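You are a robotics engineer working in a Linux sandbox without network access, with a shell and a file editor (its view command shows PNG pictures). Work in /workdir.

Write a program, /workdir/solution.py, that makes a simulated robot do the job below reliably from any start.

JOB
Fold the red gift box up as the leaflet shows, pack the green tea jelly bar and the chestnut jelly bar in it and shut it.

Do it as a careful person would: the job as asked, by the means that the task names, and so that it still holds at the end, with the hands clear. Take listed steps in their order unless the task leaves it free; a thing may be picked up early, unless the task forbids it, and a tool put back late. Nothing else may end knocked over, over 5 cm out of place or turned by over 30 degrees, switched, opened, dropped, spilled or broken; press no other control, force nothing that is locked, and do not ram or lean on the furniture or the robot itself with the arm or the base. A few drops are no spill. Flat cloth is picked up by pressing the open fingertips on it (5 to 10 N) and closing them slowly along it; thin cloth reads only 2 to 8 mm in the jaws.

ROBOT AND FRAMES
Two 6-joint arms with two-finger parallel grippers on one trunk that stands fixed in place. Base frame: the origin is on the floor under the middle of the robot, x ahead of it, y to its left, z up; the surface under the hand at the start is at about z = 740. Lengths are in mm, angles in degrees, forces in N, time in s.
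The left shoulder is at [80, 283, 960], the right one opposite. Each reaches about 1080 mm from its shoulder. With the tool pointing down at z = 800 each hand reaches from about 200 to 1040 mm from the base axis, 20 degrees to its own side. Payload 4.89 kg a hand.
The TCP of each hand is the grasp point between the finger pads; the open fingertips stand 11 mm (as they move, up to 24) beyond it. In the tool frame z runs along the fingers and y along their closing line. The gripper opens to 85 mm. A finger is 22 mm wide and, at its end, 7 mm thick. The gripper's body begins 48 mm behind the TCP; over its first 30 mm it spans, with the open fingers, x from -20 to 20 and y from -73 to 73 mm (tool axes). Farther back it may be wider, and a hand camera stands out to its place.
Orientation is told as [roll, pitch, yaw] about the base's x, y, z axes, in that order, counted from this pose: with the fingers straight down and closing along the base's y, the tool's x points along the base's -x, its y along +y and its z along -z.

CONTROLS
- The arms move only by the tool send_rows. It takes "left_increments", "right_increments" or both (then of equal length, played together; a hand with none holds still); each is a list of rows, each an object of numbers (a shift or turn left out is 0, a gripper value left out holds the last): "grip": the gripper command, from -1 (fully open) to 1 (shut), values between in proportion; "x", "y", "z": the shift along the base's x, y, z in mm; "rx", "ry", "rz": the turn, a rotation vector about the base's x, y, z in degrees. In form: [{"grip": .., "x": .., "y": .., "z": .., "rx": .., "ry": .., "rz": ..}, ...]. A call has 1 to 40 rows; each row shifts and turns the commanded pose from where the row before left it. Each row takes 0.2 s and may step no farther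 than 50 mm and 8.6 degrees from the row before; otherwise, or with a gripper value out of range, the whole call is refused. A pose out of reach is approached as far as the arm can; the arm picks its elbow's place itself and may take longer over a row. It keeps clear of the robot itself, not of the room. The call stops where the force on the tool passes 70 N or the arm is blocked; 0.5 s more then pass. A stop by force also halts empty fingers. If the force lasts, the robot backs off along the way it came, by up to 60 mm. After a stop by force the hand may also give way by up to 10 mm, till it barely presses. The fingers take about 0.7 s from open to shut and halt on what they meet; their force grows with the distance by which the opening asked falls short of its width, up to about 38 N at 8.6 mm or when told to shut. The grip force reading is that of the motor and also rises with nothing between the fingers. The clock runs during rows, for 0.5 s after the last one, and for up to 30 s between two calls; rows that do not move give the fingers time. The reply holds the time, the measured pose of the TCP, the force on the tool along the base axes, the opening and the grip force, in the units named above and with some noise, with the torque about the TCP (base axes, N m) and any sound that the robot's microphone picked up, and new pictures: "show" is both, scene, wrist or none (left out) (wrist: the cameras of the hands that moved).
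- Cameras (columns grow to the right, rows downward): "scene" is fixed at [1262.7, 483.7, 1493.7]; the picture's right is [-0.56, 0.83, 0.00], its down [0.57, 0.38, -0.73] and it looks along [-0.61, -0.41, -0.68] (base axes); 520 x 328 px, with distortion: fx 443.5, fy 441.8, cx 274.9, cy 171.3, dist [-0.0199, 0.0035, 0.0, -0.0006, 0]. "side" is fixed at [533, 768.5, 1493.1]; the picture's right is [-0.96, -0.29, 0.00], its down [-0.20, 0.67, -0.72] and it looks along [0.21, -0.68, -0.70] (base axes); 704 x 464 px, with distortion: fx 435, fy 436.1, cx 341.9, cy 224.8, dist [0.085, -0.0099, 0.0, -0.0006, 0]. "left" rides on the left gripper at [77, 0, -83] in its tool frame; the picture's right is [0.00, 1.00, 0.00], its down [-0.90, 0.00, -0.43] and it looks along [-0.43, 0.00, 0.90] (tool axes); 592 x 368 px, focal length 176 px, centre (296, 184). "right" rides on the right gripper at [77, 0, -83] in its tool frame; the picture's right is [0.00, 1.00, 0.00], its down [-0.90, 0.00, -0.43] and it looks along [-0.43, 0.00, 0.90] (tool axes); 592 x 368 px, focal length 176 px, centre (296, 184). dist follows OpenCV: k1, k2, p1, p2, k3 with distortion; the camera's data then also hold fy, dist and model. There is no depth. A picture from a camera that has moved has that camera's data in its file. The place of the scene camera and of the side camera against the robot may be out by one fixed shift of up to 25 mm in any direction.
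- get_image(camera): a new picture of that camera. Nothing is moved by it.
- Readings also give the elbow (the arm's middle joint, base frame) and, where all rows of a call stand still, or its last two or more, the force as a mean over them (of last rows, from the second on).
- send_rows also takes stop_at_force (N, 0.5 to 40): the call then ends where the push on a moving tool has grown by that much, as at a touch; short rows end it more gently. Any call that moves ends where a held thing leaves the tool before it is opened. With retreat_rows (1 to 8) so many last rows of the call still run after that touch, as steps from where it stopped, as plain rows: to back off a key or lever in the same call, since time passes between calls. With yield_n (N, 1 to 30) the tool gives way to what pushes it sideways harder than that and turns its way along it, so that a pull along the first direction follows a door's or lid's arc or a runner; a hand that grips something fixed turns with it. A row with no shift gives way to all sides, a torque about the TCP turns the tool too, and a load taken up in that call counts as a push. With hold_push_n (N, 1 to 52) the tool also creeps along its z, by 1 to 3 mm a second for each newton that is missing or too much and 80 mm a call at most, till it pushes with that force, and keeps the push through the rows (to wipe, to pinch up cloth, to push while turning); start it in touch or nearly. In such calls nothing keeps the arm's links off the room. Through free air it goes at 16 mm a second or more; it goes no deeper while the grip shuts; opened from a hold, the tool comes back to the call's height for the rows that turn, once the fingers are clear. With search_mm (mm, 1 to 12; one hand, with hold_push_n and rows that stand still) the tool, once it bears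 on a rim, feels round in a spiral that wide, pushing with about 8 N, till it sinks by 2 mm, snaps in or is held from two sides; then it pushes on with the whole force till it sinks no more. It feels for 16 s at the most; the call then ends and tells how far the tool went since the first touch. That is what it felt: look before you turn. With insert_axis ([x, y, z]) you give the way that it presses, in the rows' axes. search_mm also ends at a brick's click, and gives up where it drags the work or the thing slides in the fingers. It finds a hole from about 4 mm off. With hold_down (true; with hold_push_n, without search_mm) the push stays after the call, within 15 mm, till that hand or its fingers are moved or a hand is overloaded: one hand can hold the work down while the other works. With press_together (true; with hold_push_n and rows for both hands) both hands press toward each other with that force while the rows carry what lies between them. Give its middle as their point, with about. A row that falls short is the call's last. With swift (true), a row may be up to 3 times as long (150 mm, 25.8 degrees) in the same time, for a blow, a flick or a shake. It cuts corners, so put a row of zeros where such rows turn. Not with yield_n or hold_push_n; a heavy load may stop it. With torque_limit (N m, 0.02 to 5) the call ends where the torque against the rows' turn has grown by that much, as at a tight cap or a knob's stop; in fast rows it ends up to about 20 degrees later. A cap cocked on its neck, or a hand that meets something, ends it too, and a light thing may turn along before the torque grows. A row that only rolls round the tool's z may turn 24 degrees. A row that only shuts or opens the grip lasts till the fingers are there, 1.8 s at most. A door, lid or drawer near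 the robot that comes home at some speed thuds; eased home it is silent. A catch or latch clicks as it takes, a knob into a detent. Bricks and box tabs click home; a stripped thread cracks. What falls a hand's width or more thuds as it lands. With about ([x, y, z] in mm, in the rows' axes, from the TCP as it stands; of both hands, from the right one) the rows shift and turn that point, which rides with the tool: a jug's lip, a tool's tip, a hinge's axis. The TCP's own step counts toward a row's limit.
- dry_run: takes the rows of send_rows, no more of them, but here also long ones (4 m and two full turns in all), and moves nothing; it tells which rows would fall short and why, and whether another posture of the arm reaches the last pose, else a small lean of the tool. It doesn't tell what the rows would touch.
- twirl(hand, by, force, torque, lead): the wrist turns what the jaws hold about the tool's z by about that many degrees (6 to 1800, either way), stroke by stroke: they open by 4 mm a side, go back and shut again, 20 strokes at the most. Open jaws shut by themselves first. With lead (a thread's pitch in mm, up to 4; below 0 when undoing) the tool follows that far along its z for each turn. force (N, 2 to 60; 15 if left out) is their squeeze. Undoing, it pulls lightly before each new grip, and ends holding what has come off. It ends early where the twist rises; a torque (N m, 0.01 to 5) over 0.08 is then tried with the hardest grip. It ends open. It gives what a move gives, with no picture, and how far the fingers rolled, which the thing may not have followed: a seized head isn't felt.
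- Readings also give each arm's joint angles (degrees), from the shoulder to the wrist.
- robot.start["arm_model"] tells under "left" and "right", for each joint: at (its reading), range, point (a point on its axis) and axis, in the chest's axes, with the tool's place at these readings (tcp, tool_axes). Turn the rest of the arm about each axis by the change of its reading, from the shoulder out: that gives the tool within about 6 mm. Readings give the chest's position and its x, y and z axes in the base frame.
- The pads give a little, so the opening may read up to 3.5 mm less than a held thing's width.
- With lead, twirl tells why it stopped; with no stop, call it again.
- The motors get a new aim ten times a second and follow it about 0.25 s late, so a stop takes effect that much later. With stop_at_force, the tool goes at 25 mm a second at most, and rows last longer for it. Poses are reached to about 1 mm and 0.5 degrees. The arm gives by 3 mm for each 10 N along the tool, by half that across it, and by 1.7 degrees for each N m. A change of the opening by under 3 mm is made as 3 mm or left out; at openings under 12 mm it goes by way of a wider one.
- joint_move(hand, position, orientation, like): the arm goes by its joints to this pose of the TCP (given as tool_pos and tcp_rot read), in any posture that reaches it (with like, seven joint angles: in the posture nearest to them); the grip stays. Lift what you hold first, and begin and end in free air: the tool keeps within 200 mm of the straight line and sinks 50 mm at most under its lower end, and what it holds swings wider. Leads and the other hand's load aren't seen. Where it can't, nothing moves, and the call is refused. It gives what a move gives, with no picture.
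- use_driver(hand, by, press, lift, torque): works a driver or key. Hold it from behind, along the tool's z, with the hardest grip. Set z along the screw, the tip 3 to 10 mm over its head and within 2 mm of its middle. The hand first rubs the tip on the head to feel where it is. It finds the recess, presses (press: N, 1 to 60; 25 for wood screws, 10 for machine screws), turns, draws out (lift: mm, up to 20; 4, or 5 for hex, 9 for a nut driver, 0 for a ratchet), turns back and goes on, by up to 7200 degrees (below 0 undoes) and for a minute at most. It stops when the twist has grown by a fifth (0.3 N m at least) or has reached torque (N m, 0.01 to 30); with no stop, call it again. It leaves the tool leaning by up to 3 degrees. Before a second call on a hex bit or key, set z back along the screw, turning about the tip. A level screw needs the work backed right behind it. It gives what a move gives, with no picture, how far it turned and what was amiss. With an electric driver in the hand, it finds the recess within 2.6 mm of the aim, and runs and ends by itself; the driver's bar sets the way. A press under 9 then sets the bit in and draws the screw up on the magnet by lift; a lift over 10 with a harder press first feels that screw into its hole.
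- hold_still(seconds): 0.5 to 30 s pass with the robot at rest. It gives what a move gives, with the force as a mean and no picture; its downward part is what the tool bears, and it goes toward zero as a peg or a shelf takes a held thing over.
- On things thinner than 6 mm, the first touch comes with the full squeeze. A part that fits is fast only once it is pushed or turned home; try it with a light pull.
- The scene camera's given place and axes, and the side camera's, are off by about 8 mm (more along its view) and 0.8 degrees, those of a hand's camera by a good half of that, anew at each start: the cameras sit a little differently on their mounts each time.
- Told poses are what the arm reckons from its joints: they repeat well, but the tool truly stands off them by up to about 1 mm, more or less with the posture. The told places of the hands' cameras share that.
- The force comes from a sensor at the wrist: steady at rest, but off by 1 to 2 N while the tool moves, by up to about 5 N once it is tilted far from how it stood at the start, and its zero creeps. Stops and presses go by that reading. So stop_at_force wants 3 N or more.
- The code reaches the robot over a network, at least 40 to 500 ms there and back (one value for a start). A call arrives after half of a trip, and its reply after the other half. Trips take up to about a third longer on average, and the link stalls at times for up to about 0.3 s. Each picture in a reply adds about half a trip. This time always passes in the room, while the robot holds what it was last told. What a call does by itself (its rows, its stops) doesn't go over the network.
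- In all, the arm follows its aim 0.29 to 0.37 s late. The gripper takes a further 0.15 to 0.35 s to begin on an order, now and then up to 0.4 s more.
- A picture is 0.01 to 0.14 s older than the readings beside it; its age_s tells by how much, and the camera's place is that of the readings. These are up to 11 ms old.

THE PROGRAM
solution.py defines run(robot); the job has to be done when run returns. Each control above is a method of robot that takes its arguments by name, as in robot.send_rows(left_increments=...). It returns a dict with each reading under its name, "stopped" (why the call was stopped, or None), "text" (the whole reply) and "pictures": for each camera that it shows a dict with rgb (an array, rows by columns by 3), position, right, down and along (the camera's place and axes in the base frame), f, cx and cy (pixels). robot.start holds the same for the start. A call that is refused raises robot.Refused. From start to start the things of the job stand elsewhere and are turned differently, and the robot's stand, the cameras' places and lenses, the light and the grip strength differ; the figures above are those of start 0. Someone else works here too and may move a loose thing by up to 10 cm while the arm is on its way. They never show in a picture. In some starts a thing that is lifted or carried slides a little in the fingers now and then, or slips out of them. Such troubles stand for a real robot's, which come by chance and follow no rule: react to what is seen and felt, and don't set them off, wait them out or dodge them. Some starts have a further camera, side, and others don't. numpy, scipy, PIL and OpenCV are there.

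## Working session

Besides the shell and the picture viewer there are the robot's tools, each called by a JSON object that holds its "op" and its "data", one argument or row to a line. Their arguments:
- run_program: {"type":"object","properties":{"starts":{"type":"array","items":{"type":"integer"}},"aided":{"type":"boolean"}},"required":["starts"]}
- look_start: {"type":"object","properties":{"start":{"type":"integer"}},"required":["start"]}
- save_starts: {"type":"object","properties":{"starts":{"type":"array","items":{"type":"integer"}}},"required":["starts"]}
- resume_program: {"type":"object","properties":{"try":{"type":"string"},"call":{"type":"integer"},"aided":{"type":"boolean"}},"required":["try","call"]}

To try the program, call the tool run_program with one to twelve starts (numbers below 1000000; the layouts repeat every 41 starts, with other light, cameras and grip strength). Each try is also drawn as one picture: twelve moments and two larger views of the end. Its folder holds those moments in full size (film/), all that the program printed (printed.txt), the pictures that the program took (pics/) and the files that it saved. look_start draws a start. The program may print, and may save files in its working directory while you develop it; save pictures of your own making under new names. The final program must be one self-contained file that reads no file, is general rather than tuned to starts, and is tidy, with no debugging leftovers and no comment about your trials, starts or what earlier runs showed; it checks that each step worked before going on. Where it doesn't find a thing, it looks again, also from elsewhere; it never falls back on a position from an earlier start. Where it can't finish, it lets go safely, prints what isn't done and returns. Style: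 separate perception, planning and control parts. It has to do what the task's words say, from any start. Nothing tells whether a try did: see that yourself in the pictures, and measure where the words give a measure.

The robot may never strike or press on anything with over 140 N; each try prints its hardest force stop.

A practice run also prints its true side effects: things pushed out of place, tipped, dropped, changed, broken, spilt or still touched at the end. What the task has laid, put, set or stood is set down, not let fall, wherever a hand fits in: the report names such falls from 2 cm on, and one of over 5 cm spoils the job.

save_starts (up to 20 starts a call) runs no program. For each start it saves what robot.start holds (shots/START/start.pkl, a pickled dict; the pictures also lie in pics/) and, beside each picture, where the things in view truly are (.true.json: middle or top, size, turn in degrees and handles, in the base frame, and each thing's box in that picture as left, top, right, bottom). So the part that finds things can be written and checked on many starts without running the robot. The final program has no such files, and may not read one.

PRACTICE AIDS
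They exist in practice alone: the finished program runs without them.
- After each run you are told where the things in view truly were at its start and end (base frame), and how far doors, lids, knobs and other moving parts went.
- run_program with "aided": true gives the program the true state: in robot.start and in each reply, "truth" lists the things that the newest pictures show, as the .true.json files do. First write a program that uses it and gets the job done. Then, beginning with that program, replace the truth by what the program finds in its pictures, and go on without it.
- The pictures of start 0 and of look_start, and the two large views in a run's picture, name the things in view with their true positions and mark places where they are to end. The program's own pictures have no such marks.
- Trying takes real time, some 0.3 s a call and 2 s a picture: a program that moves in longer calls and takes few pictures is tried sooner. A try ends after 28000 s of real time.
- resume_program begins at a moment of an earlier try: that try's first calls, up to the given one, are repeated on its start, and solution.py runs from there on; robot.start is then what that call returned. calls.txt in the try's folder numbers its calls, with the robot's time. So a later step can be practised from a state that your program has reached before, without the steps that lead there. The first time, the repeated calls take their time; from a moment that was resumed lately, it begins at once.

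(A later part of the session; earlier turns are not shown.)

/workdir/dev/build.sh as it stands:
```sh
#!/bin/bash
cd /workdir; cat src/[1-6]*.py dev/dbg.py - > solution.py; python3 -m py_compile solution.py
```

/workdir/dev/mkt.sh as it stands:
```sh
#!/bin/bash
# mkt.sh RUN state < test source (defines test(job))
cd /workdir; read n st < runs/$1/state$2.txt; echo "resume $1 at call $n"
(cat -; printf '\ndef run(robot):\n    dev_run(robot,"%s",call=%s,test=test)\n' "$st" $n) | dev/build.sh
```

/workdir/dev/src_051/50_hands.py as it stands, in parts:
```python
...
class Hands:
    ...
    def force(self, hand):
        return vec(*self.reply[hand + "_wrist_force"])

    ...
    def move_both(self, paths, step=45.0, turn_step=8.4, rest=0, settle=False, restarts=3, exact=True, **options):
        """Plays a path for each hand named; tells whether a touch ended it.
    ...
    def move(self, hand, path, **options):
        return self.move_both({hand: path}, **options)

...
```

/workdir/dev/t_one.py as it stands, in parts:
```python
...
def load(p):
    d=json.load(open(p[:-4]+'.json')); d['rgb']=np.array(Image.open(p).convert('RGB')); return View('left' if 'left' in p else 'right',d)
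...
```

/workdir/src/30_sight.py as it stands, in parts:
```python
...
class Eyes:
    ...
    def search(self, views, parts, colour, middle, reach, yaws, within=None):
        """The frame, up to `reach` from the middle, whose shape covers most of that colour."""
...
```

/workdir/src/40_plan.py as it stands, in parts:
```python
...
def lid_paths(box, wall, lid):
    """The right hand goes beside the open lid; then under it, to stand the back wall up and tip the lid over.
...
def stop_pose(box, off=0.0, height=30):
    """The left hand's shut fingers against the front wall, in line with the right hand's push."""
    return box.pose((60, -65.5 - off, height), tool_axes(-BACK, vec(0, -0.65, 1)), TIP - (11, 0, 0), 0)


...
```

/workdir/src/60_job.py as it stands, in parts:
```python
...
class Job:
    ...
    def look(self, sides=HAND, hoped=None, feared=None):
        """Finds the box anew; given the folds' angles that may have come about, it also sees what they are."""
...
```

View /tmp/a.png

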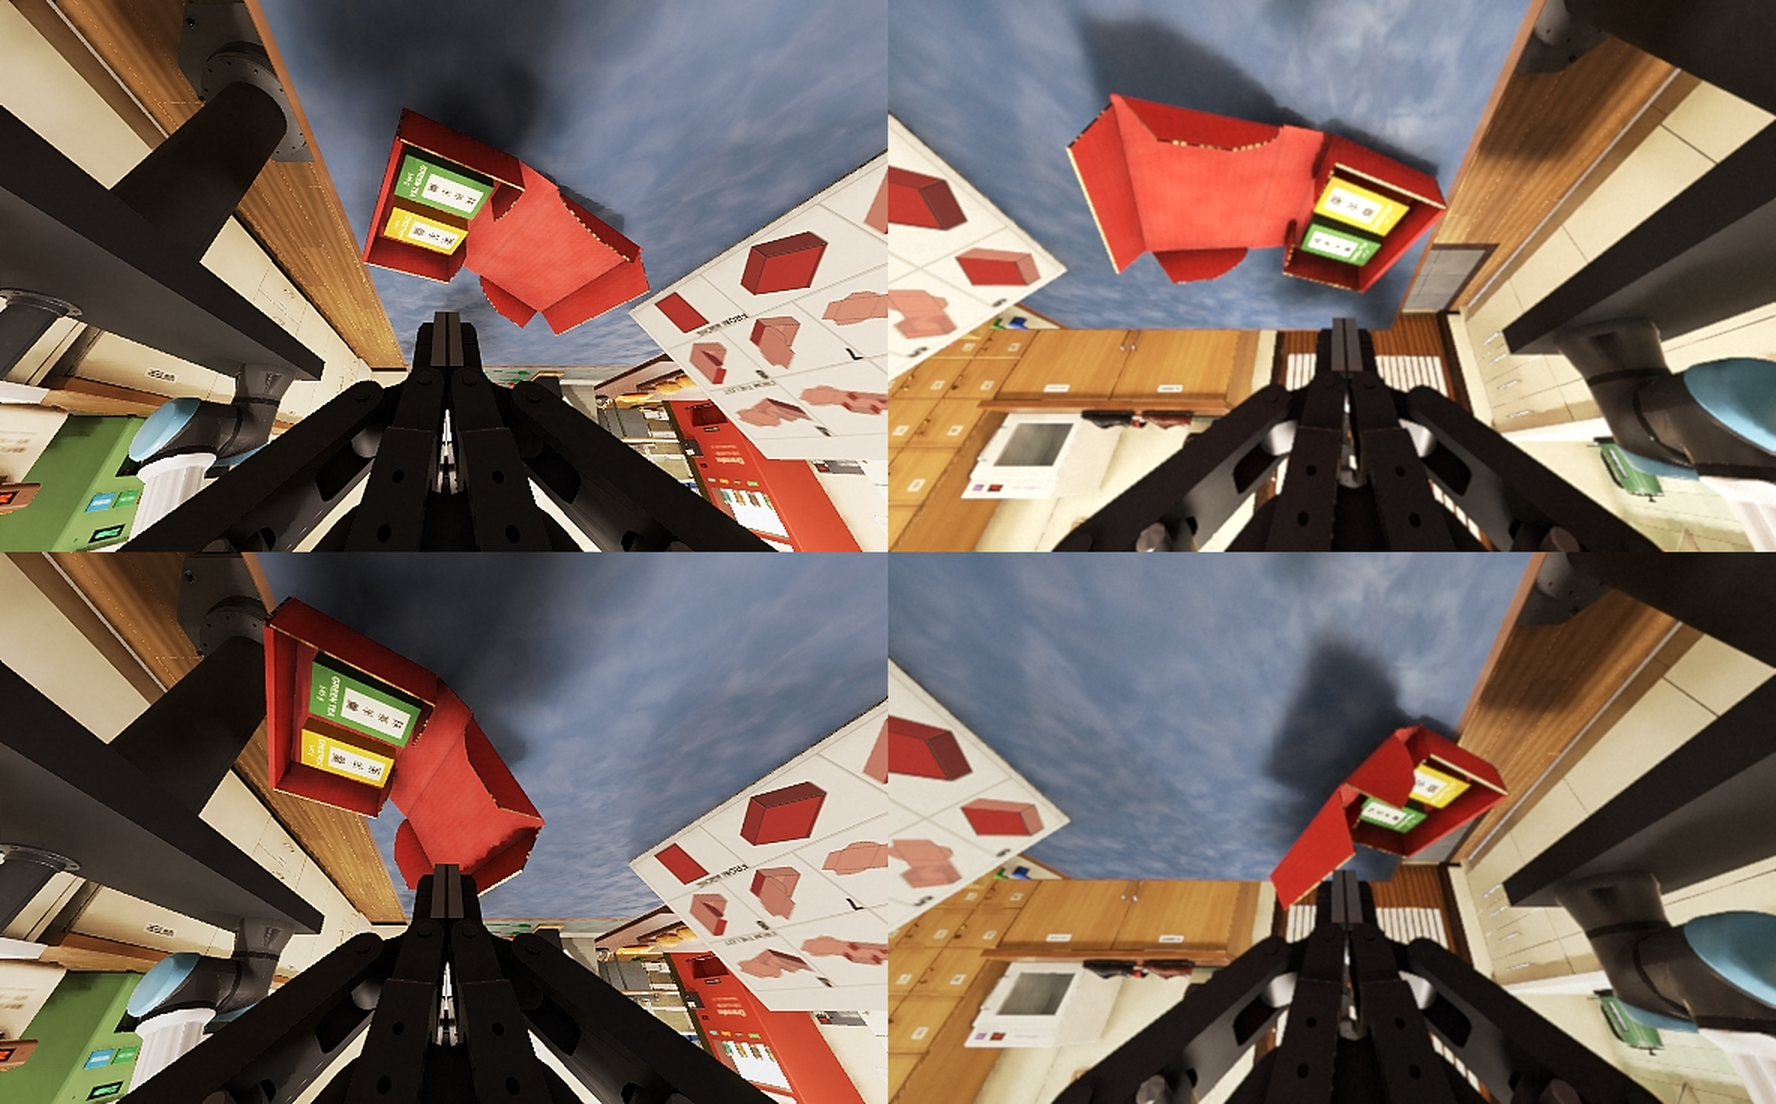

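```bash
cd /workdir; dev/mkt.sh 056_start28 13 <<'EOF'
def test(job):
    hands=job.hands
    job.look()
    box=job.box
    beside, over = lid_paths(box, job.folds["back wall"], job.folds["lid"])
    hands.move_both({"right": beside, "left": [stop_pose(box, 25, 150), stop_pose(box, 15)]}, settle=True)
    hands.move("left", [stop_pose(box)], step=8)
    job.spy.watch=['left','scene']
    for i in range(0,len(over),2):
        hands.move("right", over[i:i+2], step=20)
        if np.linalg.norm(hands.force('right'))>25: break
    job.spy.watch=None
    job.spy.get_image(camera='right')
EOF
```

```text
resume 056_start28 at call 308
```

{"op": "resume_program", "data": {
  "try": "056_start28",
  "call": 308,
  "aided": true
}}

```text
start 28: the program ran to its end; ended at 599 s after 45 calls; force stops 0; side effects: gift box front is still touched; gift box lid is still touched; gift box flap is still touched; picture: runs/057_start28/film.png
truly, at the start (base frame, mm): red gift box middle [723.0, -34.0, 741.0], turned -27.0 degrees; green tea jelly bar middle [669.0, 282.0, 751.0], turned -103.0 degrees; red gift box inside top [724.0, -33.0, 742.0], turned -27.0 degrees; chestnut jelly bar middle [890.0, -278.0, 751.0], turned -5.0 degrees; red gift box left lid wing middle [711.0, 176.0, 741.0], turned to 0.0 degrees (shut 90.0, open 0.0); red gift box inner wall middle [656.0, -165.0, 741.0], turned to -0.0 degrees (shut 90.0, open 0.0); red gift box left back ear middle [661.0, 99.0, 741.0], turned to 0.0 degrees (shut 90.0, open 0.0); red gift box wall top middle [669.0, -140.0, 741.0], turned to -0.0 degrees (shut 90.0, open 0.0); red gift box front wall middle [682.0, -115.0, 741.0], turned to -0.0 degrees (shut 90.0, open 0.0); red gift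 box left front ear middle [578.0, -62.0, 741.0], turned to -0.0 degrees (shut 90.0, open 0.0); red gift box lid middle [805.0, 124.0, 741.0], turned to 0.0 degrees (shut 90.0, open 0.0); red gift box left side middle [619.0, 20.0, 741.0], turned to -0.0 degrees (shut 90.0, open 0.0); red gift box back wall middle [765.0, 47.0, 741.0], turned to -0.0 degrees (shut 90.0, open 0.0); red gift box lid flap middle [843.0, 198.0, 741.0], turned to -0.0 degrees (shut 90.0, open 0.0); red gift box right front ear middle [785.0, -169.0, 741.0], turned to -0.0 degrees (shut 90.0, open 0.0); red gift box right side middle [828.0, -88.0, 741.0], turned to -0.0 degrees (shut 90.0, open 0.0)
truly, at the end (base frame, mm): red gift box middle [564.0, 166.0, 757.0], turned -115.0 degrees; green tea jelly bar middle [569.0, 203.0, 767.0], turned -115.0 degrees; red gift box inside top [565.0, 165.0, 759.0], turned -115.0 degrees; chestnut jelly bar middle [540.0, 139.0, 767.0], turned -117.0 degrees; red gift box right front ear middle [477.0, 138.0, 767.0], turned to 90.6 degrees (shut 90.0, open 0.0); red gift box right lid wing middle [513.0, 92.0, 848.0], turned to 86.5 degrees (shut 90.0, open 0.0); red gift box wall top middle [498.0, 197.0, 792.0], turned to 85.5 degrees (shut 90.0, open 0.0); red gift box front wall middle [501.0, 195.0, 766.0], turned to 90.5 degrees (shut 90.0, open 0.0); red gift box inner wall middle [506.0, 193.0, 768.0], turned to 94.2 degrees (shut 90.0, open 0.0); red gift box right back ear middle [576.0, 88.0, 796.0], turned to 109.6 degrees (shut 90.0, open 0.0); red gift box right side middle [519.0, 86.0, 782.0], turned to 89.0 degrees (shut 90.0, open 0.0); red gift box lid middle [564.0, 166.0, 861.0], turned to 36.1 degrees (shut 90.0, open 0.0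); red gift box back wall middle [614.0, 142.0, 799.0], turned to 91.1 degrees (shut 90.0, open 0.0); red gift box left front ear middle [530.0, 249.0, 766.0], turned to 90.6 degrees (shut 90.0, open 0.0); red gift box lid flap middle [501.0, 195.0, 892.0], turned to 57.1 degrees (shut 90.0, open 0.0); red gift box left back ear middle [631.0, 205.0, 796.0], turned to 110.2 degrees (shut 90.0, open 0.0)
truly, parts that move: red gift box left lid wing turns from 90 (shut) to 0 (open) degrees: 0 at the start, 0 to 86.9 on the way, 86.5 at the end; red gift box inner wall turns from 90 (shut) to 0 (open) degrees: -0 at the start, -0 to 126.2 on the way, 94.2 at the end; red gift box left back ear turns from 90 (shut) to 0 (open) degrees: 0 at the start, -36.2 to 110.2 on the way, 110.2 at the end; red gift box wall top turns from 90 (shut) to 0 (open) degrees: -0 at the start, -0 to 87.5 on the way, 85.5 at the end; red gift box front wall turns from 90 (shut) to 0 (open) degrees: -0 at the start, -0.1 to 90.5 on the way, 90.5 at the end; red gift box left front ear turns from 90 (shut) to 0 (open) degrees: -0 at the start, -33.2 to 139.9 on the way, 90.6 at the end; red gift box lid turns from 90 (shut) to 0 (open) degrees: 0 at the start, -1.9 to 36.2 on the way, 36.1 at the end; red gift box left side turns from 90 (shut) to 0 (open) degrees: -0 at the start, -0 to 91 on the way, 90.7 at the end
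```

```bash
cd /workdir; grep -v get_image runs/057_start28/log.txt | cut -c1-250; ls runs/057_start28/pics | grep png | tr '\n' ' '
```

```text
309 t=574.8 l[16] [587.5, 278.1, 976.0] F[0.9, 0.6, 0.5] g0.0/27.5 r[16] [587.8, 35.5, 976.8] F[-1.2, 1.8, 1.2] g0.0/25.9 
  look311 [569.9 164.2] -115.0 a=0.69 err[-0.1  0.2] -2.0 
312 t=580.3 l[19] [450.8, 154.1, 784.6] F[-1.0, 1.6, 0.8] g0.0/27.9 r[19] [645.3, -37.6, 765.1] F[-1.3, 1.8, 2.2] g0.0/25.9 
313 t=581.4 l[2] [465.8, 146.9, 785.6] F[-0.9, 1.3, 0.3] g0.0/27.4 (r F[-1.2, 1.9, 2.2]) 
314 t=583.4 (l F[-0.8, 1.4, 0.6]) r[6] [658.2, 25.0, 794.1] F[-1.1, 1.4, 1.3] g0.0/25.7 
     T LF=90 RF=90 LB=88 RB=89 LS=91 RS=89 FW=90 WT=86 IW=93 BW=46 FL=57 RW=86 [570.0, 164.0, 741.0] -113.0 gaps None None
317 t=584.7 (l F[-0.9, 1.3, 0.2]) r[2] [649.3, 29.7, 808.0] F[-1.5, 1.2, 1.2] g0.0/25.4 
     T LF=90 LB=89 RB=89 LS=91 RS=89 FW=90 WT=86 IW=93 BW=55 FL=57 RW=86 [570.0, 164.0, 741.0] -113.0 gaps None None
320 t=586.0 (l F[-1.0, 1.5, 0.3]) r[2] [636.9, 34.9, 819.7] F[-0.8, 1.2, 0.7] g0.0/25.1 
     T LF=90 LB=89 RB=89 LS=91 RS=89 FW=90 WT=86 IW=93 BW=65 FL=57 RW=86 [570.0, 164.0, 741.0] -113.0 gaps None None
323 t=587.3 (l F[-1.1, 1.2, 0.2]) r[2] [622.8, 41.3, 827.6] F[-0.8, 0.8, 1.2] g0.0/25.7 
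     T LF=90 LB=89 RB=89 LS=91 RS=89 FW=90 WT=86 IW=93 BW=76 LID=2 FL=57 RW=86 [570.0, 164.0, 741.0] -113.0 gaps None None
326 t=588.6 (l F[-1.1, 1.0, 0.4]) r[2] [608.2, 48.0, 833.1] F[-0.9, 1.4, 1.4] g0.0/25.6 
     T LF=90 LB=90 RB=89 LS=91 RS=89 FW=90 WT=86 IW=93 BW=85 LID=3 FL=57 RW=86 [570.0, 164.0, 741.0] -113.0 gaps None None
329 t=589.9 (l F[-2.5, 2.4, 0.3]) r[2] [596.1, 53.9, 835.2] F[0.7, -0.8, 1.2] g0.0/26.0 
     T LF=90 LB=90 RB=90 LS=91 RS=89 FW=90 WT=86 IW=93 BW=90 LID=11 FL=57 RW=86 [569.0, 165.0, 741.0] -114.0 gaps None None
332 t=591.3 (l F[-2.7, 3.1, 0.4]) r[2] [593.9, 55.0, 835.2] F[1.5, -0.7, 1.5] g0.0/25.7 
     T LF=90 LB=90 RB=90 LS=91 RS=89 FW=90 WT=86 IW=93 BW=90 LID=14 FL=57 RW=86 [568.0, 165.0, 741.0] -114.0 gaps None None
335 t=592.6 (l F[-3.5, 3.4, 0.3]) r[2] [589.7, 56.8, 834.8] F[1.8, -0.4, 1.1] g0.0/26.1 
     T LF=90 LB=90 RB=90 LS=91 RS=89 FW=90 WT=86 IW=93 BW=90 LID=24 FL=57 RW=86 [568.0, 165.0, 741.0] -114.0 gaps None None
338 t=593.9 (l F[-3.7, 3.2, 0.3]) r[2] [585.7, 58.6, 833.4] F[1.8, -0.3, 1.9] g0.0/25.1 
     T LF=90 LB=90 RB=90 LS=91 RS=89 FW=90 WT=86 IW=93 BW=90 LID=32 FL=57 RW=86 [568.0, 165.0, 741.0] -114.0 gaps None None
341 t=595.2 (l F[-4.3, 3.9, 0.4]) r[2] [583.0, 59.8, 832.2] F[4.4, -1.9, 5.1] g0.0/25.5 
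     T LF=90 LB=93 RB=93 LS=91 RS=89 FW=90 WT=86 IW=93 BW=91 LID=36 FL=57 RW=86 [568.0, 165.0, 741.0] -114.0 gaps None None
344 t=596.5 (l F[-5.7, 4.7, 0.2]) r[2] [581.5, 60.2, 831.9] F[8.1, -3.7, 9.4] g0.0/25.4 
     T LF=90 LB=100 RB=98 LS=91 RS=89 FW=90 WT=86 IW=93 BW=91 LID=36 FL=57 RW=86 [567.0, 165.0, 741.0] -114.0 gaps None None
347 t=597.8 (l F[-17.2, 12.0, 1.5]) r[2] [570.4, 64.2, 844.2] F[18.8, -9.7, 13.1] g0.0/25.9 
     T LF=91 LB=103 RB=98 LS=91 RS=89 FW=90 WT=86 IW=93 BW=91 LID=36 FL=57 RW=86 [566.0, 165.0, 748.0] -115.0 gaps None None
350 t=599.1 (l F[-27.6, 18.5, 1.2]) r[2] [557.3, 69.6, 857.8] F[25.2, -15.1, 24.2] g0.0/25.6 
     T LF=91 LB=110 RB=110 LS=91 RS=89 FW=90 WT=86 IW=94 BW=91 LID=36 FL=57 RW=86 [564.0, 166.0, 757.0] -115.0 gaps None None
354_right.png 356_left.png 357_right.png 361_left.png 362_scene.png 364_left.png 365_scene.png 367_left.png 368_scene.png 370_left.png 371_scene.png 373_left.png 374_scene.png 376_left.png 377_scene.png 379_left.png 380_scene.png 382_left.png 383_scene.png 385_left.png 386_scene.png 388_left.png 389_scene.png 391_left.png 392_scene.png 394_left.png 395_scene.png 397_left.png 398_scene.png 399_right.png 
```

```bash
cd /workdir; for r in $(grep -l "^     T .*LID=[3-5][0-9]" runs/*/log.txt | tail -7); do echo "== $r"; grep -B1 "^     T .*LID=" $r | grep -v get_image | grep -v '^--' | head -16| cut -c1-170; done; for r in runs/056_*; do echo $r $(grep -v get_image $r/log.txt | sed -n '/== 13/,$p' | sed -n 6p | cut -c1-130); done
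```

```text
== runs/052_start1/log.txt
308 t=550.3 (l F[0.0, 0.9, -0.5]) r[2] [643.9, -99.0, 811.1] F[-0.7, -2.9, -0.6] g0.0/25.0 
     T LF=90 RF=90 LB=89 RB=89 RS=89 FW=90 WT=88 IW=91 BW=83 LID=2 FL=57 RW=86 [565.0, -5.0, 741.0] -94.0 gaps None None
311 t=551.6 (l F[-1.8, 1.3, -0.3]) r[2] [633.4, -98.6, 814.0] F[1.4, -3.0, -1.3] g0.0/25.0 
     T LF=90 RF=90 LB=90 RB=90 RS=89 FW=90 WT=88 IW=91 BW=90 LID=2 FL=57 RW=86 [565.0, -5.0, 741.0] -94.0 gaps None None
314 t=552.9 (l F[-3.1, 1.7, 0.0]) r[2] [632.6, -98.1, 817.1] F[1.3, -2.8, -1.6] g0.0/25.1 
     T LF=91 RF=91 LB=90 RB=90 RS=89 FW=90 WT=88 IW=91 BW=90 LID=3 FL=57 RW=86 [565.0, -5.0, 742.0] -94.0 gaps None None
317 t=554.2 (l F[-3.5, 1.5, -0.3]) r[2] [630.5, -97.5, 821.5] F[1.8, -3.2, -1.3] g0.0/25.2 
     T LF=91 RF=91 LB=90 RB=90 RS=89 FW=90 WT=88 IW=91 BW=90 LID=4 FL=57 RW=86 [565.0, -5.0, 744.0] -94.0 gaps None None
320 t=555.6 (l F[-6.0, 1.6, -0.6]) r[2] [627.5, -97.8, 825.9] F[4.1, -2.2, -0.3] g0.0/25.3 
     T LF=91 RF=91 LB=91 RB=91 RS=89 FW=90 WT=88 IW=91 BW=91 LID=7 FL=57 RW=86 [565.0, -5.0, 746.0] -94.0 gaps None None
323 t=556.9 (l F[-9.0, 2.2, 0.0]) r[2] [622.5, -97.8, 831.5] F[8.6, -3.2, 2.6] g0.0/25.2 
     T LF=91 RF=91 LB=95 RB=98 RS=89 FW=90 WT=88 IW=91 BW=91 LID=14 FL=57 RW=86 [565.0, -5.0, 749.0] -94.0 gaps None None
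326 t=558.2 (l F[-13.4, 2.9, 0.0]) r[2] [615.4, -97.7, 836.7] F[10.3, -3.5, 2.6] g0.0/25.1 
     T LF=91 RF=91 LB=95 RB=98 RS=89 FW=90 WT=88 IW=91 BW=91 LID=33 FL=57 RW=86 [564.0, -5.0, 753.0] -95.0 gaps None None
329 t=559.5 (l F[-1.8, 1.0, -0.2]) r[2] [596.9, -95.4, 843.3] F[0.2, -2.3, 0.5] g0.0/24.7 
     T LF=90 RF=90 LB=95 RB=96 RS=89 FW=90 WT=88 IW=92 BW=91 LID=46 FL=57 RW=86 [565.0, -5.0, 741.0] -95.0 gaps None None
== runs/053_start1/log.txt
305 t=548.8 (l F[0.1, 1.0, 0.1]) r[2] [657.9, -99.6, 826.2] F[-0.9, -2.3, -0.7] g0.0/25.3 
     T LB=89 RB=89 LS=89 RS=89 FW=90 WT=88 IW=91 BW=75 LID=2 FL=57 LW=87 RW=86 [565.0, -4.0, 741.0] -94.0 gaps None None
308 t=550.1 (l F[0.0, 1.1, 0.2]) r[2] [641.7, -97.9, 831.6] F[-0.5, -2.9, -0.5] g0.0/25.0 
     T LB=89 RB=89 LS=89 RS=89 FW=90 WT=88 IW=91 BW=85 LID=3 FL=57 LW=87 RW=86 [565.0, -4.0, 741.0] -94.0 gaps None None
311 t=551.5 (l F[-1.7, 2.3, 0.2]) r[2] [628.0, -98.0, 833.8] F[1.7, -3.8, -0.6] g0.0/25.0 
     T LB=90 RB=90 LS=89 RS=89 FW=90 WT=88 IW=91 BW=90 LID=12 FL=57 LW=87 RW=86 [564.0, -4.0, 741.0] -94.0 gaps None None
314 t=552.8 (l F[-2.6, 2.2, 0.0]) r[2] [626.0, -97.6, 834.0] F[2.5, -4.0, -0.6] g0.0/25.1 
     T LB=90 RB=90 LS=89 RS=89 FW=90 WT=88 IW=91 BW=90 LID=15 FL=57 LW=87 RW=86 [564.0, -4.0, 741.0] -94.0 gaps None None
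317 t=554.1 (l F[-3.4, 2.6, 0.3]) r[2] [621.0, -97.1, 833.1] F[2.5, -3.2, -0.5] g0.0/24.6 
     T LB=90 RB=90 LS=89 RS=89 FW=90 WT=88 IW=91 BW=90 LID=25 FL=57 LW=87 RW=86 [564.0, -4.0, 741.0] -94.0 gaps None None
320 t=555.5 (l F[-2.9, 2.7, 0.2]) r[2] [616.3, -96.6, 832.1] F[1.6, -3.6, 0.9] g0.0/25.2 
     T LB=90 RB=90 LS=89 RS=89 FW=90 WT=88 IW=91 BW=90 LID=35 FL=57 LW=87 RW=86 [564.0, -4.0, 741.0] -94.0 gaps None None
323 t=556.8 (l F[-2.4, 1.8, 0.4]) r[2] [611.3, -96.2, 829.7] F[-0.3, -2.5, 2.5] g0.0/24.6 
     T LB=90 RB=90 LS=89 RS=89 FW=90 WT=88 IW=91 BW=90 LID=45 FL=57 LW=87 RW=86 [564.0, -4.0, 741.0] -94.0 gaps None None
326 t=558.1 (l F[-2.4, 1.8, 0.0]) r[2] [609.3, -95.9, 827.4] F[0.7, -3.0, 1.1] g0.0/25.4 
     T LB=90 RB=90 LS=89 RS=89 FW=90 WT=88 IW=91 BW=90 LID=51 FL=57 LW=87 RW=87 [564.0, -4.0, 741.0] -94.0 gaps None None
== runs/057_start28/log.txt
323 t=587.3 (l F[-1.1, 1.2, 0.2]) r[2] [622.8, 41.3, 827.6] F[-0.8, 0.8, 1.2] g0.0/25.7 
     T LF=90 LB=89 RB=89 LS=91 RS=89 FW=90 WT=86 IW=93 BW=76 LID=2 FL=57 RW=86 [570.0, 164.0, 741.0] -113.0 gaps None None
326 t=588.6 (l F[-1.1, 1.0, 0.4]) r[2] [608.2, 48.0, 833.1] F[-0.9, 1.4, 1.4] g0.0/25.6 
     T LF=90 LB=90 RB=89 LS=91 RS=89 FW=90 WT=86 IW=93 BW=85 LID=3 FL=57 RW=86 [570.0, 164.0, 741.0] -113.0 gaps None None
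329 t=589.9 (l F[-2.5, 2.4, 0.3]) r[2] [596.1, 53.9, 835.2] F[0.7, -0.8, 1.2] g0.0/26.0 
     T LF=90 LB=90 RB=90 LS=91 RS=89 FW=90 WT=86 IW=93 BW=90 LID=11 FL=57 RW=86 [569.0, 165.0, 741.0] -114.0 gaps None None
332 t=591.3 (l F[-2.7, 3.1, 0.4]) r[2] [593.9, 55.0, 835.2] F[1.5, -0.7, 1.5] g0.0/25.7 
     T LF=90 LB=90 RB=90 LS=91 RS=89 FW=90 WT=86 IW=93 BW=90 LID=14 FL=57 RW=86 [568.0, 165.0, 741.0] -114.0 gaps None None
335 t=592.6 (l F[-3.5, 3.4, 0.3]) r[2] [589.7, 56.8, 834.8] F[1.8, -0.4, 1.1] g0.0/26.1 
     T LF=90 LB=90 RB=90 LS=91 RS=89 FW=90 WT=86 IW=93 BW=90 LID=24 FL=57 RW=86 [568.0, 165.0, 741.0] -114.0 gaps None None
338 t=593.9 (l F[-3.7, 3.2, 0.3]) r[2] [585.7, 58.6, 833.4] F[1.8, -0.3, 1.9] g0.0/25.1 
     T LF=90 LB=90 RB=90 LS=91 RS=89 FW=90 WT=86 IW=93 BW=90 LID=32 FL=57 RW=86 [568.0, 165.0, 741.0] -114.0 gaps None None
341 t=595.2 (l F[-4.3, 3.9, 0.4]) r[2] [583.0, 59.8, 832.2] F[4.4, -1.9, 5.1] g0.0/25.5 
     T LF=90 LB=93 RB=93 LS=91 RS=89 FW=90 WT=86 IW=93 BW=91 LID=36 FL=57 RW=86 [568.0, 165.0, 741.0] -114.0 gaps None None
344 t=596.5 (l F[-5.7, 4.7, 0.2]) r[2] [581.5, 60.2, 831.9] F[8.1, -3.7, 9.4] g0.0/25.4 
     T LF=90 LB=100 RB=98 LS=91 RS=89 FW=90 WT=86 IW=93 BW=91 LID=36 FL=57 RW=86 [567.0, 165.0, 741.0] -114.0 gaps None None
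runs/056_start15
runs/056_start17 316 t=634.7 (l F[-2.7, 1.2, -0.1]) r[32] [564.6, -90.7, 856.0] F[2.2, -1.3, 0.4] g0.0/16.1
runs/056_start18 310 t=568.4 (l F[-3.2, -2.3, -0.5]) r[32] [563.5, -90.2, 855.3] F[0.8, 3.9, 5.0] g0.0/27.8
runs/056_start21 316 t=596.6 (l F[-2.1, -0.1, -0.9]) r[32] [559.7, -89.3, 854.8] F[-0.6, -0.3, 0.4] g0.0/29.9
runs/056_start22 270 t=566.4 (l F[-0.7, 0.5, -0.7]) r[32] [566.3, -90.3, 856.3] F[1.8, 0.4, -1.7] g0.0/17.9
runs/056_start26 289 t=588.2 (l F[1.3, 0.7, -0.3]) r[32] [559.9, -89.7, 856.0] F[-0.9, 0.0, -1.3] g0.0/21.3
runs/056_start28 314 t=588.6 (l F[-38.1, 25.6, 0.5]) r[32] [545.0, 73.7, 870.2] F[36.4, -22.9, 31.4] g0.0/27.1
runs/056_start43 297 t=546.6 (l F[-1.8, 0.0, -0.8]) r[32] [566.5, -93.3, 856.3] F[1.0, 0.5, 1.5] g0.0/16.6
runs/056_start44 361 t=721.5 (l F[-1.7, -0.8, 0.3]) r[32] [564.6, -31.8, 856.4] F[2.5, -3.4, 0.6] g0.0/24.7
runs/056_start55 287 t=586.0 (l F[-3.3, -1.4, 0.1]) r[32] [557.9, -88.3, 856.2] F[-0.5, -1.7, 0.2] g0.0/21.6
```

```bash
cd /workdir; python3 - <<'EOF'
from PIL import Image
fs=['385_left','388_left','391_left','397_left']
im=Image.new('RGB',(1600,1200))
for i,f in enumerate(fs): im.paste(Image.open(f'runs/057_start28/pics/{f}.png').convert('RGB').crop((146,60,446,285)).resize((800,600),Image.LANCZOS),(800*(i%2),600*(i//2)))
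im.save('/tmp/a.png')
EOF
```

```text
(no output)
```

View /tmp/a.png

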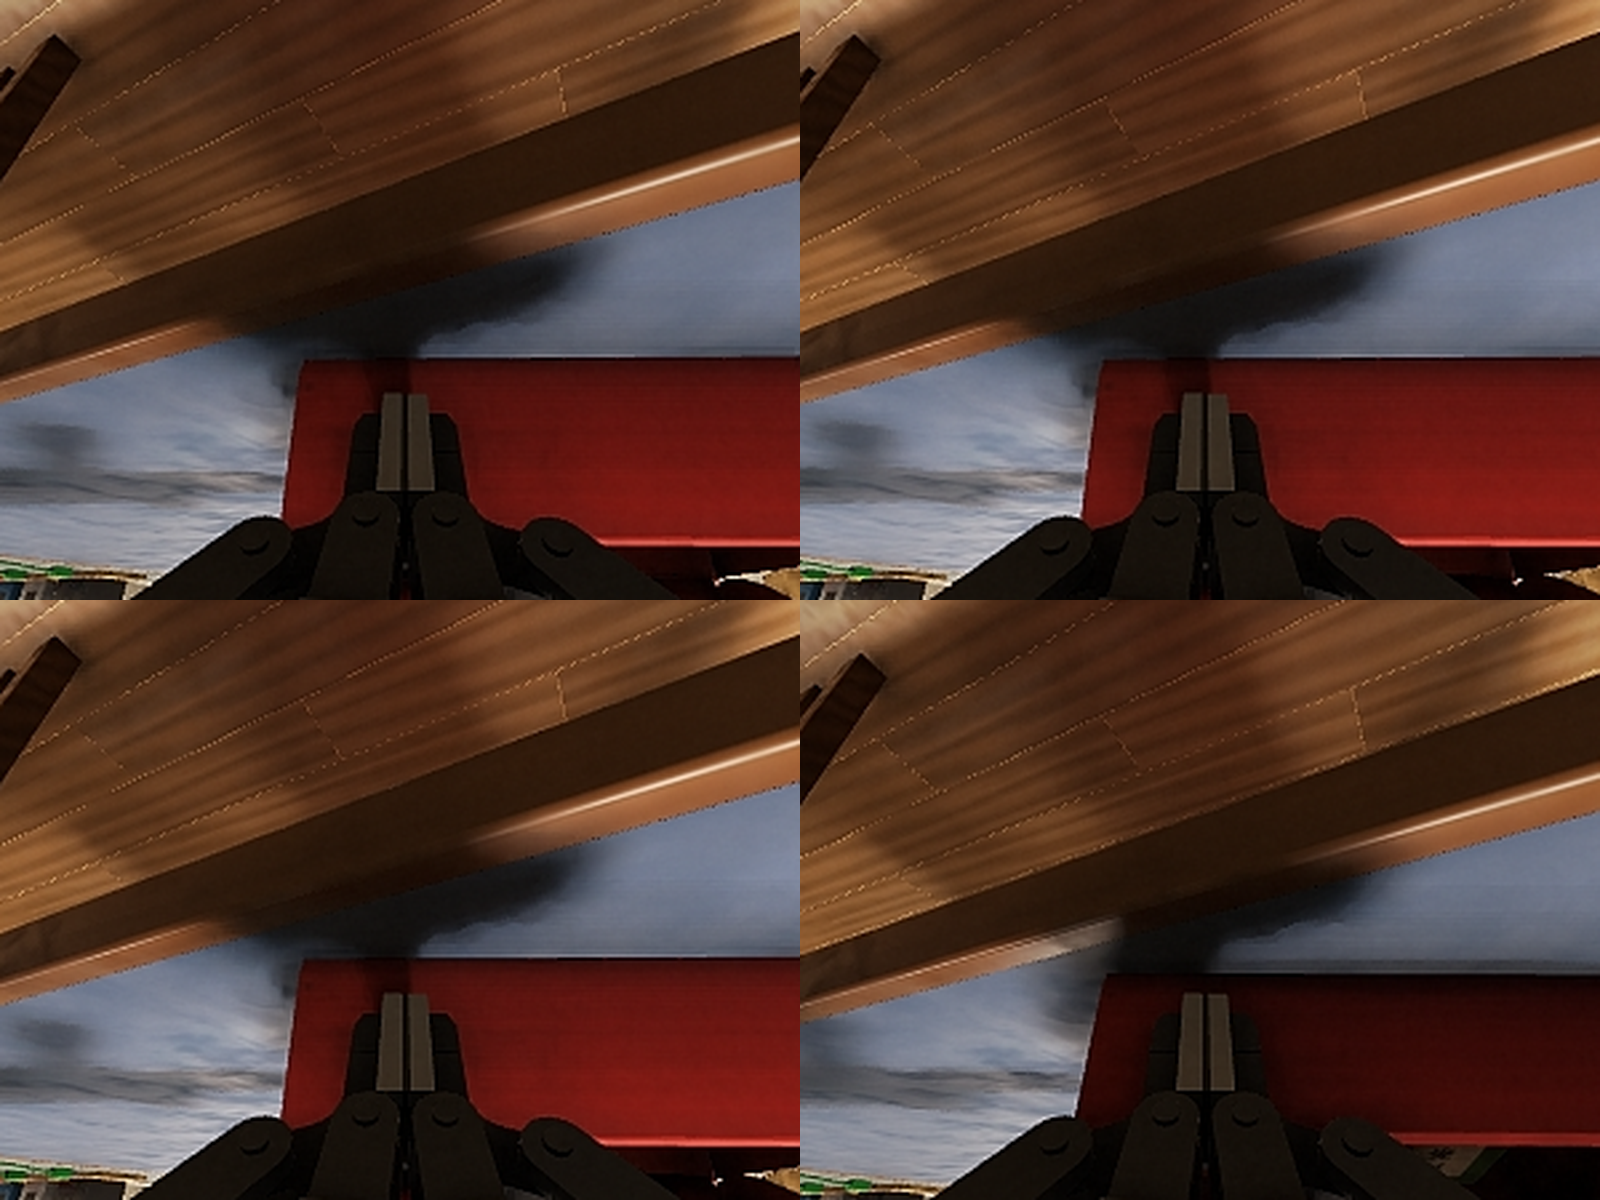

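```bash
cd /workdir; python3 - <<'EOF'
import pickle,glob,re,os
for run in sorted(glob.glob('runs/0[45]*')):
    if not os.path.exists(run+'/log.txt'): continue
    L=open(run+'/log.txt').read()
    m=re.search(r'== 13.*?look(\d+)',L,re.S)
    if not m or not os.path.exists(f'{run}/look{m.group(1)}.pkl'): continue
    d=pickle.load(open(f'{run}/look{m.group(1)}.pkl','rb')); t=d['truth']
    g=lambda k: f"{t[k]['now']:.1f}" if k in t else '-'
    fs=re.findall(r'r\[(?:3\d|2[5-9])\] \[[^\]]*\] F(\[[^\]]*\])',L[m.start():])
    print(run[5:],'LS',g('left side'),'RS',g('right side'),'LW',g('left wing'),'RW',g('right wing'),'seen',round(d['folds']['left side']),round(d['folds']['right side']),fs[:1])
EOF
```

```text
045_start31 LS 89.0 RS 89.0 LW 86.5 RW 86.7 seen 89 90 []
047_start16 LS 89.1 RS 89.1 LW 86.7 RW 86.6 seen 89 92 ['[0.7, -2.8, 3.2]']
047_start31 LS 89.0 RS 89.0 LW 86.7 RW 86.8 seen 88 91 ['[1.9, 1.7, -0.8]']
047_start8 LS 89.1 RS 89.1 LW 86.5 RW 86.6 seen 90 90 ['[1.6, -0.8, 0.3]']
048_start1 LS 89.0 RS 90.0 LW 86.4 RW 86.1 seen 88 90 ['[46.5, -9.8, 47.4]']
048_start16 LS 89.1 RS 89.1 LW 86.7 RW 86.4 seen 88 92 ['[-1.1, -3.2, 3.4]']
048_start25 LS 89.1 RS 89.1 LW 86.6 RW 86.8 seen 88 91 ['[-0.8, -2.8, 2.2]']
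048_start35 LS 89.1 RS 89.1 LW 86.8 RW 86.7 seen 88 91 ['[1.6, 0.2, -1.0]']
048_start8 LS 89.1 RS 89.1 LW 86.6 RW 86.6 seen 90 90 ['[0.1, -0.7, 0.8]']
050_start13 LS 89.0 RS 89.1 LW 86.8 RW 86.7 seen 89 91 ['[4.4, -1.5, 0.6]']
050_start19 LS 89.1 RS 89.1 LW 86.6 RW 86.7 seen 91 92 ['[0.5, 0.2, -2.4]']
050_start24 LS 89.0 RS 89.0 LW 86.7 RW 86.9 seen 88 91 ['[3.2, 1.0, 2.4]']
050_start32 LS 89.0 RS 89.0 LW 86.6 RW 86.6 seen 88 91 ['[4.1, 0.8, -0.6]']
051_start1 LS 89.1 RS 89.1 LW 86.6 RW 86.5 seen 88 89 ['[48.4, -10.7, 47.3]']
051_start12 LS 89.1 RS 89.1 LW 86.7 RW 86.7 seen 90 90 ['[-0.1, 0.0, 0.7]']
051_start19 LS 89.0 RS 89.0 LW 86.7 RW 86.7 seen 91 92 ['[0.2, 0.3, -2.4]']
051_start20 LS 89.1 RS 89.1 LW 86.8 RW 86.8 seen 89 91 ['[-2.7, 0.0, -0.3]']
051_start23 LS 89.1 RS 89.1 LW 86.4 RW 86.4 seen 87 90 ['[-1.4, 0.0, 2.7]']
051_start27 LS 89.0 RS 89.0 LW 86.5 RW 86.6 seen 89 91 ['[-0.9, -1.0, -2.5]']
051_start4 LS 89.1 RS 89.1 LW 86.6 RW 86.7 seen 88 91 ['[0.9, -1.2, -0.3]']
051_start9 LS 89.0 RS 89.0 LW 86.7 RW 86.9 seen 89 90 ['[0.0, 1.9, 0.4]']
056_start17 LS 89.0 RS 89.0 LW 86.6 RW 86.4 seen 88 92 ['[2.2, -1.3, 0.4]']
056_start18 LS 89.1 RS 89.1 LW 86.5 RW 86.8 seen 87 91 ['[0.8, 3.9, 5.0]']
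056_start21 LS 89.1 RS 89.1 LW 86.7 RW 86.6 seen 88 91 ['[-0.6, -0.3, 0.4]']
056_start22 LS 89.1 RS 89.1 LW 86.3 RW 86.4 seen 89 91 ['[1.8, 0.4, -1.7]']
056_start26 LS 89.1 RS 89.1 LW 86.7 RW 86.8 seen 88 91 ['[-0.9, 0.0, -1.3]']
056_start28 LS 90.8 RS 89.0 LW 86.5 RW 86.5 seen 87 90 ['[36.4, -22.9, 31.4]']
056_start43 LS 89.1 RS 89.1 LW 86.7 RW 86.6 seen 89 91 ['[1.0, 0.5, 1.5]']
056_start44 LS 89.1 RS 89.1 LW 86.3 RW 86.4 seen 89 90 ['[2.5, -3.4, 0.6]']
056_start55 LS 89.1 RS 89.1 LW 86.6 RW 86.7 seen 88 91 ['[-0.5, -1.7, 0.2]']
```

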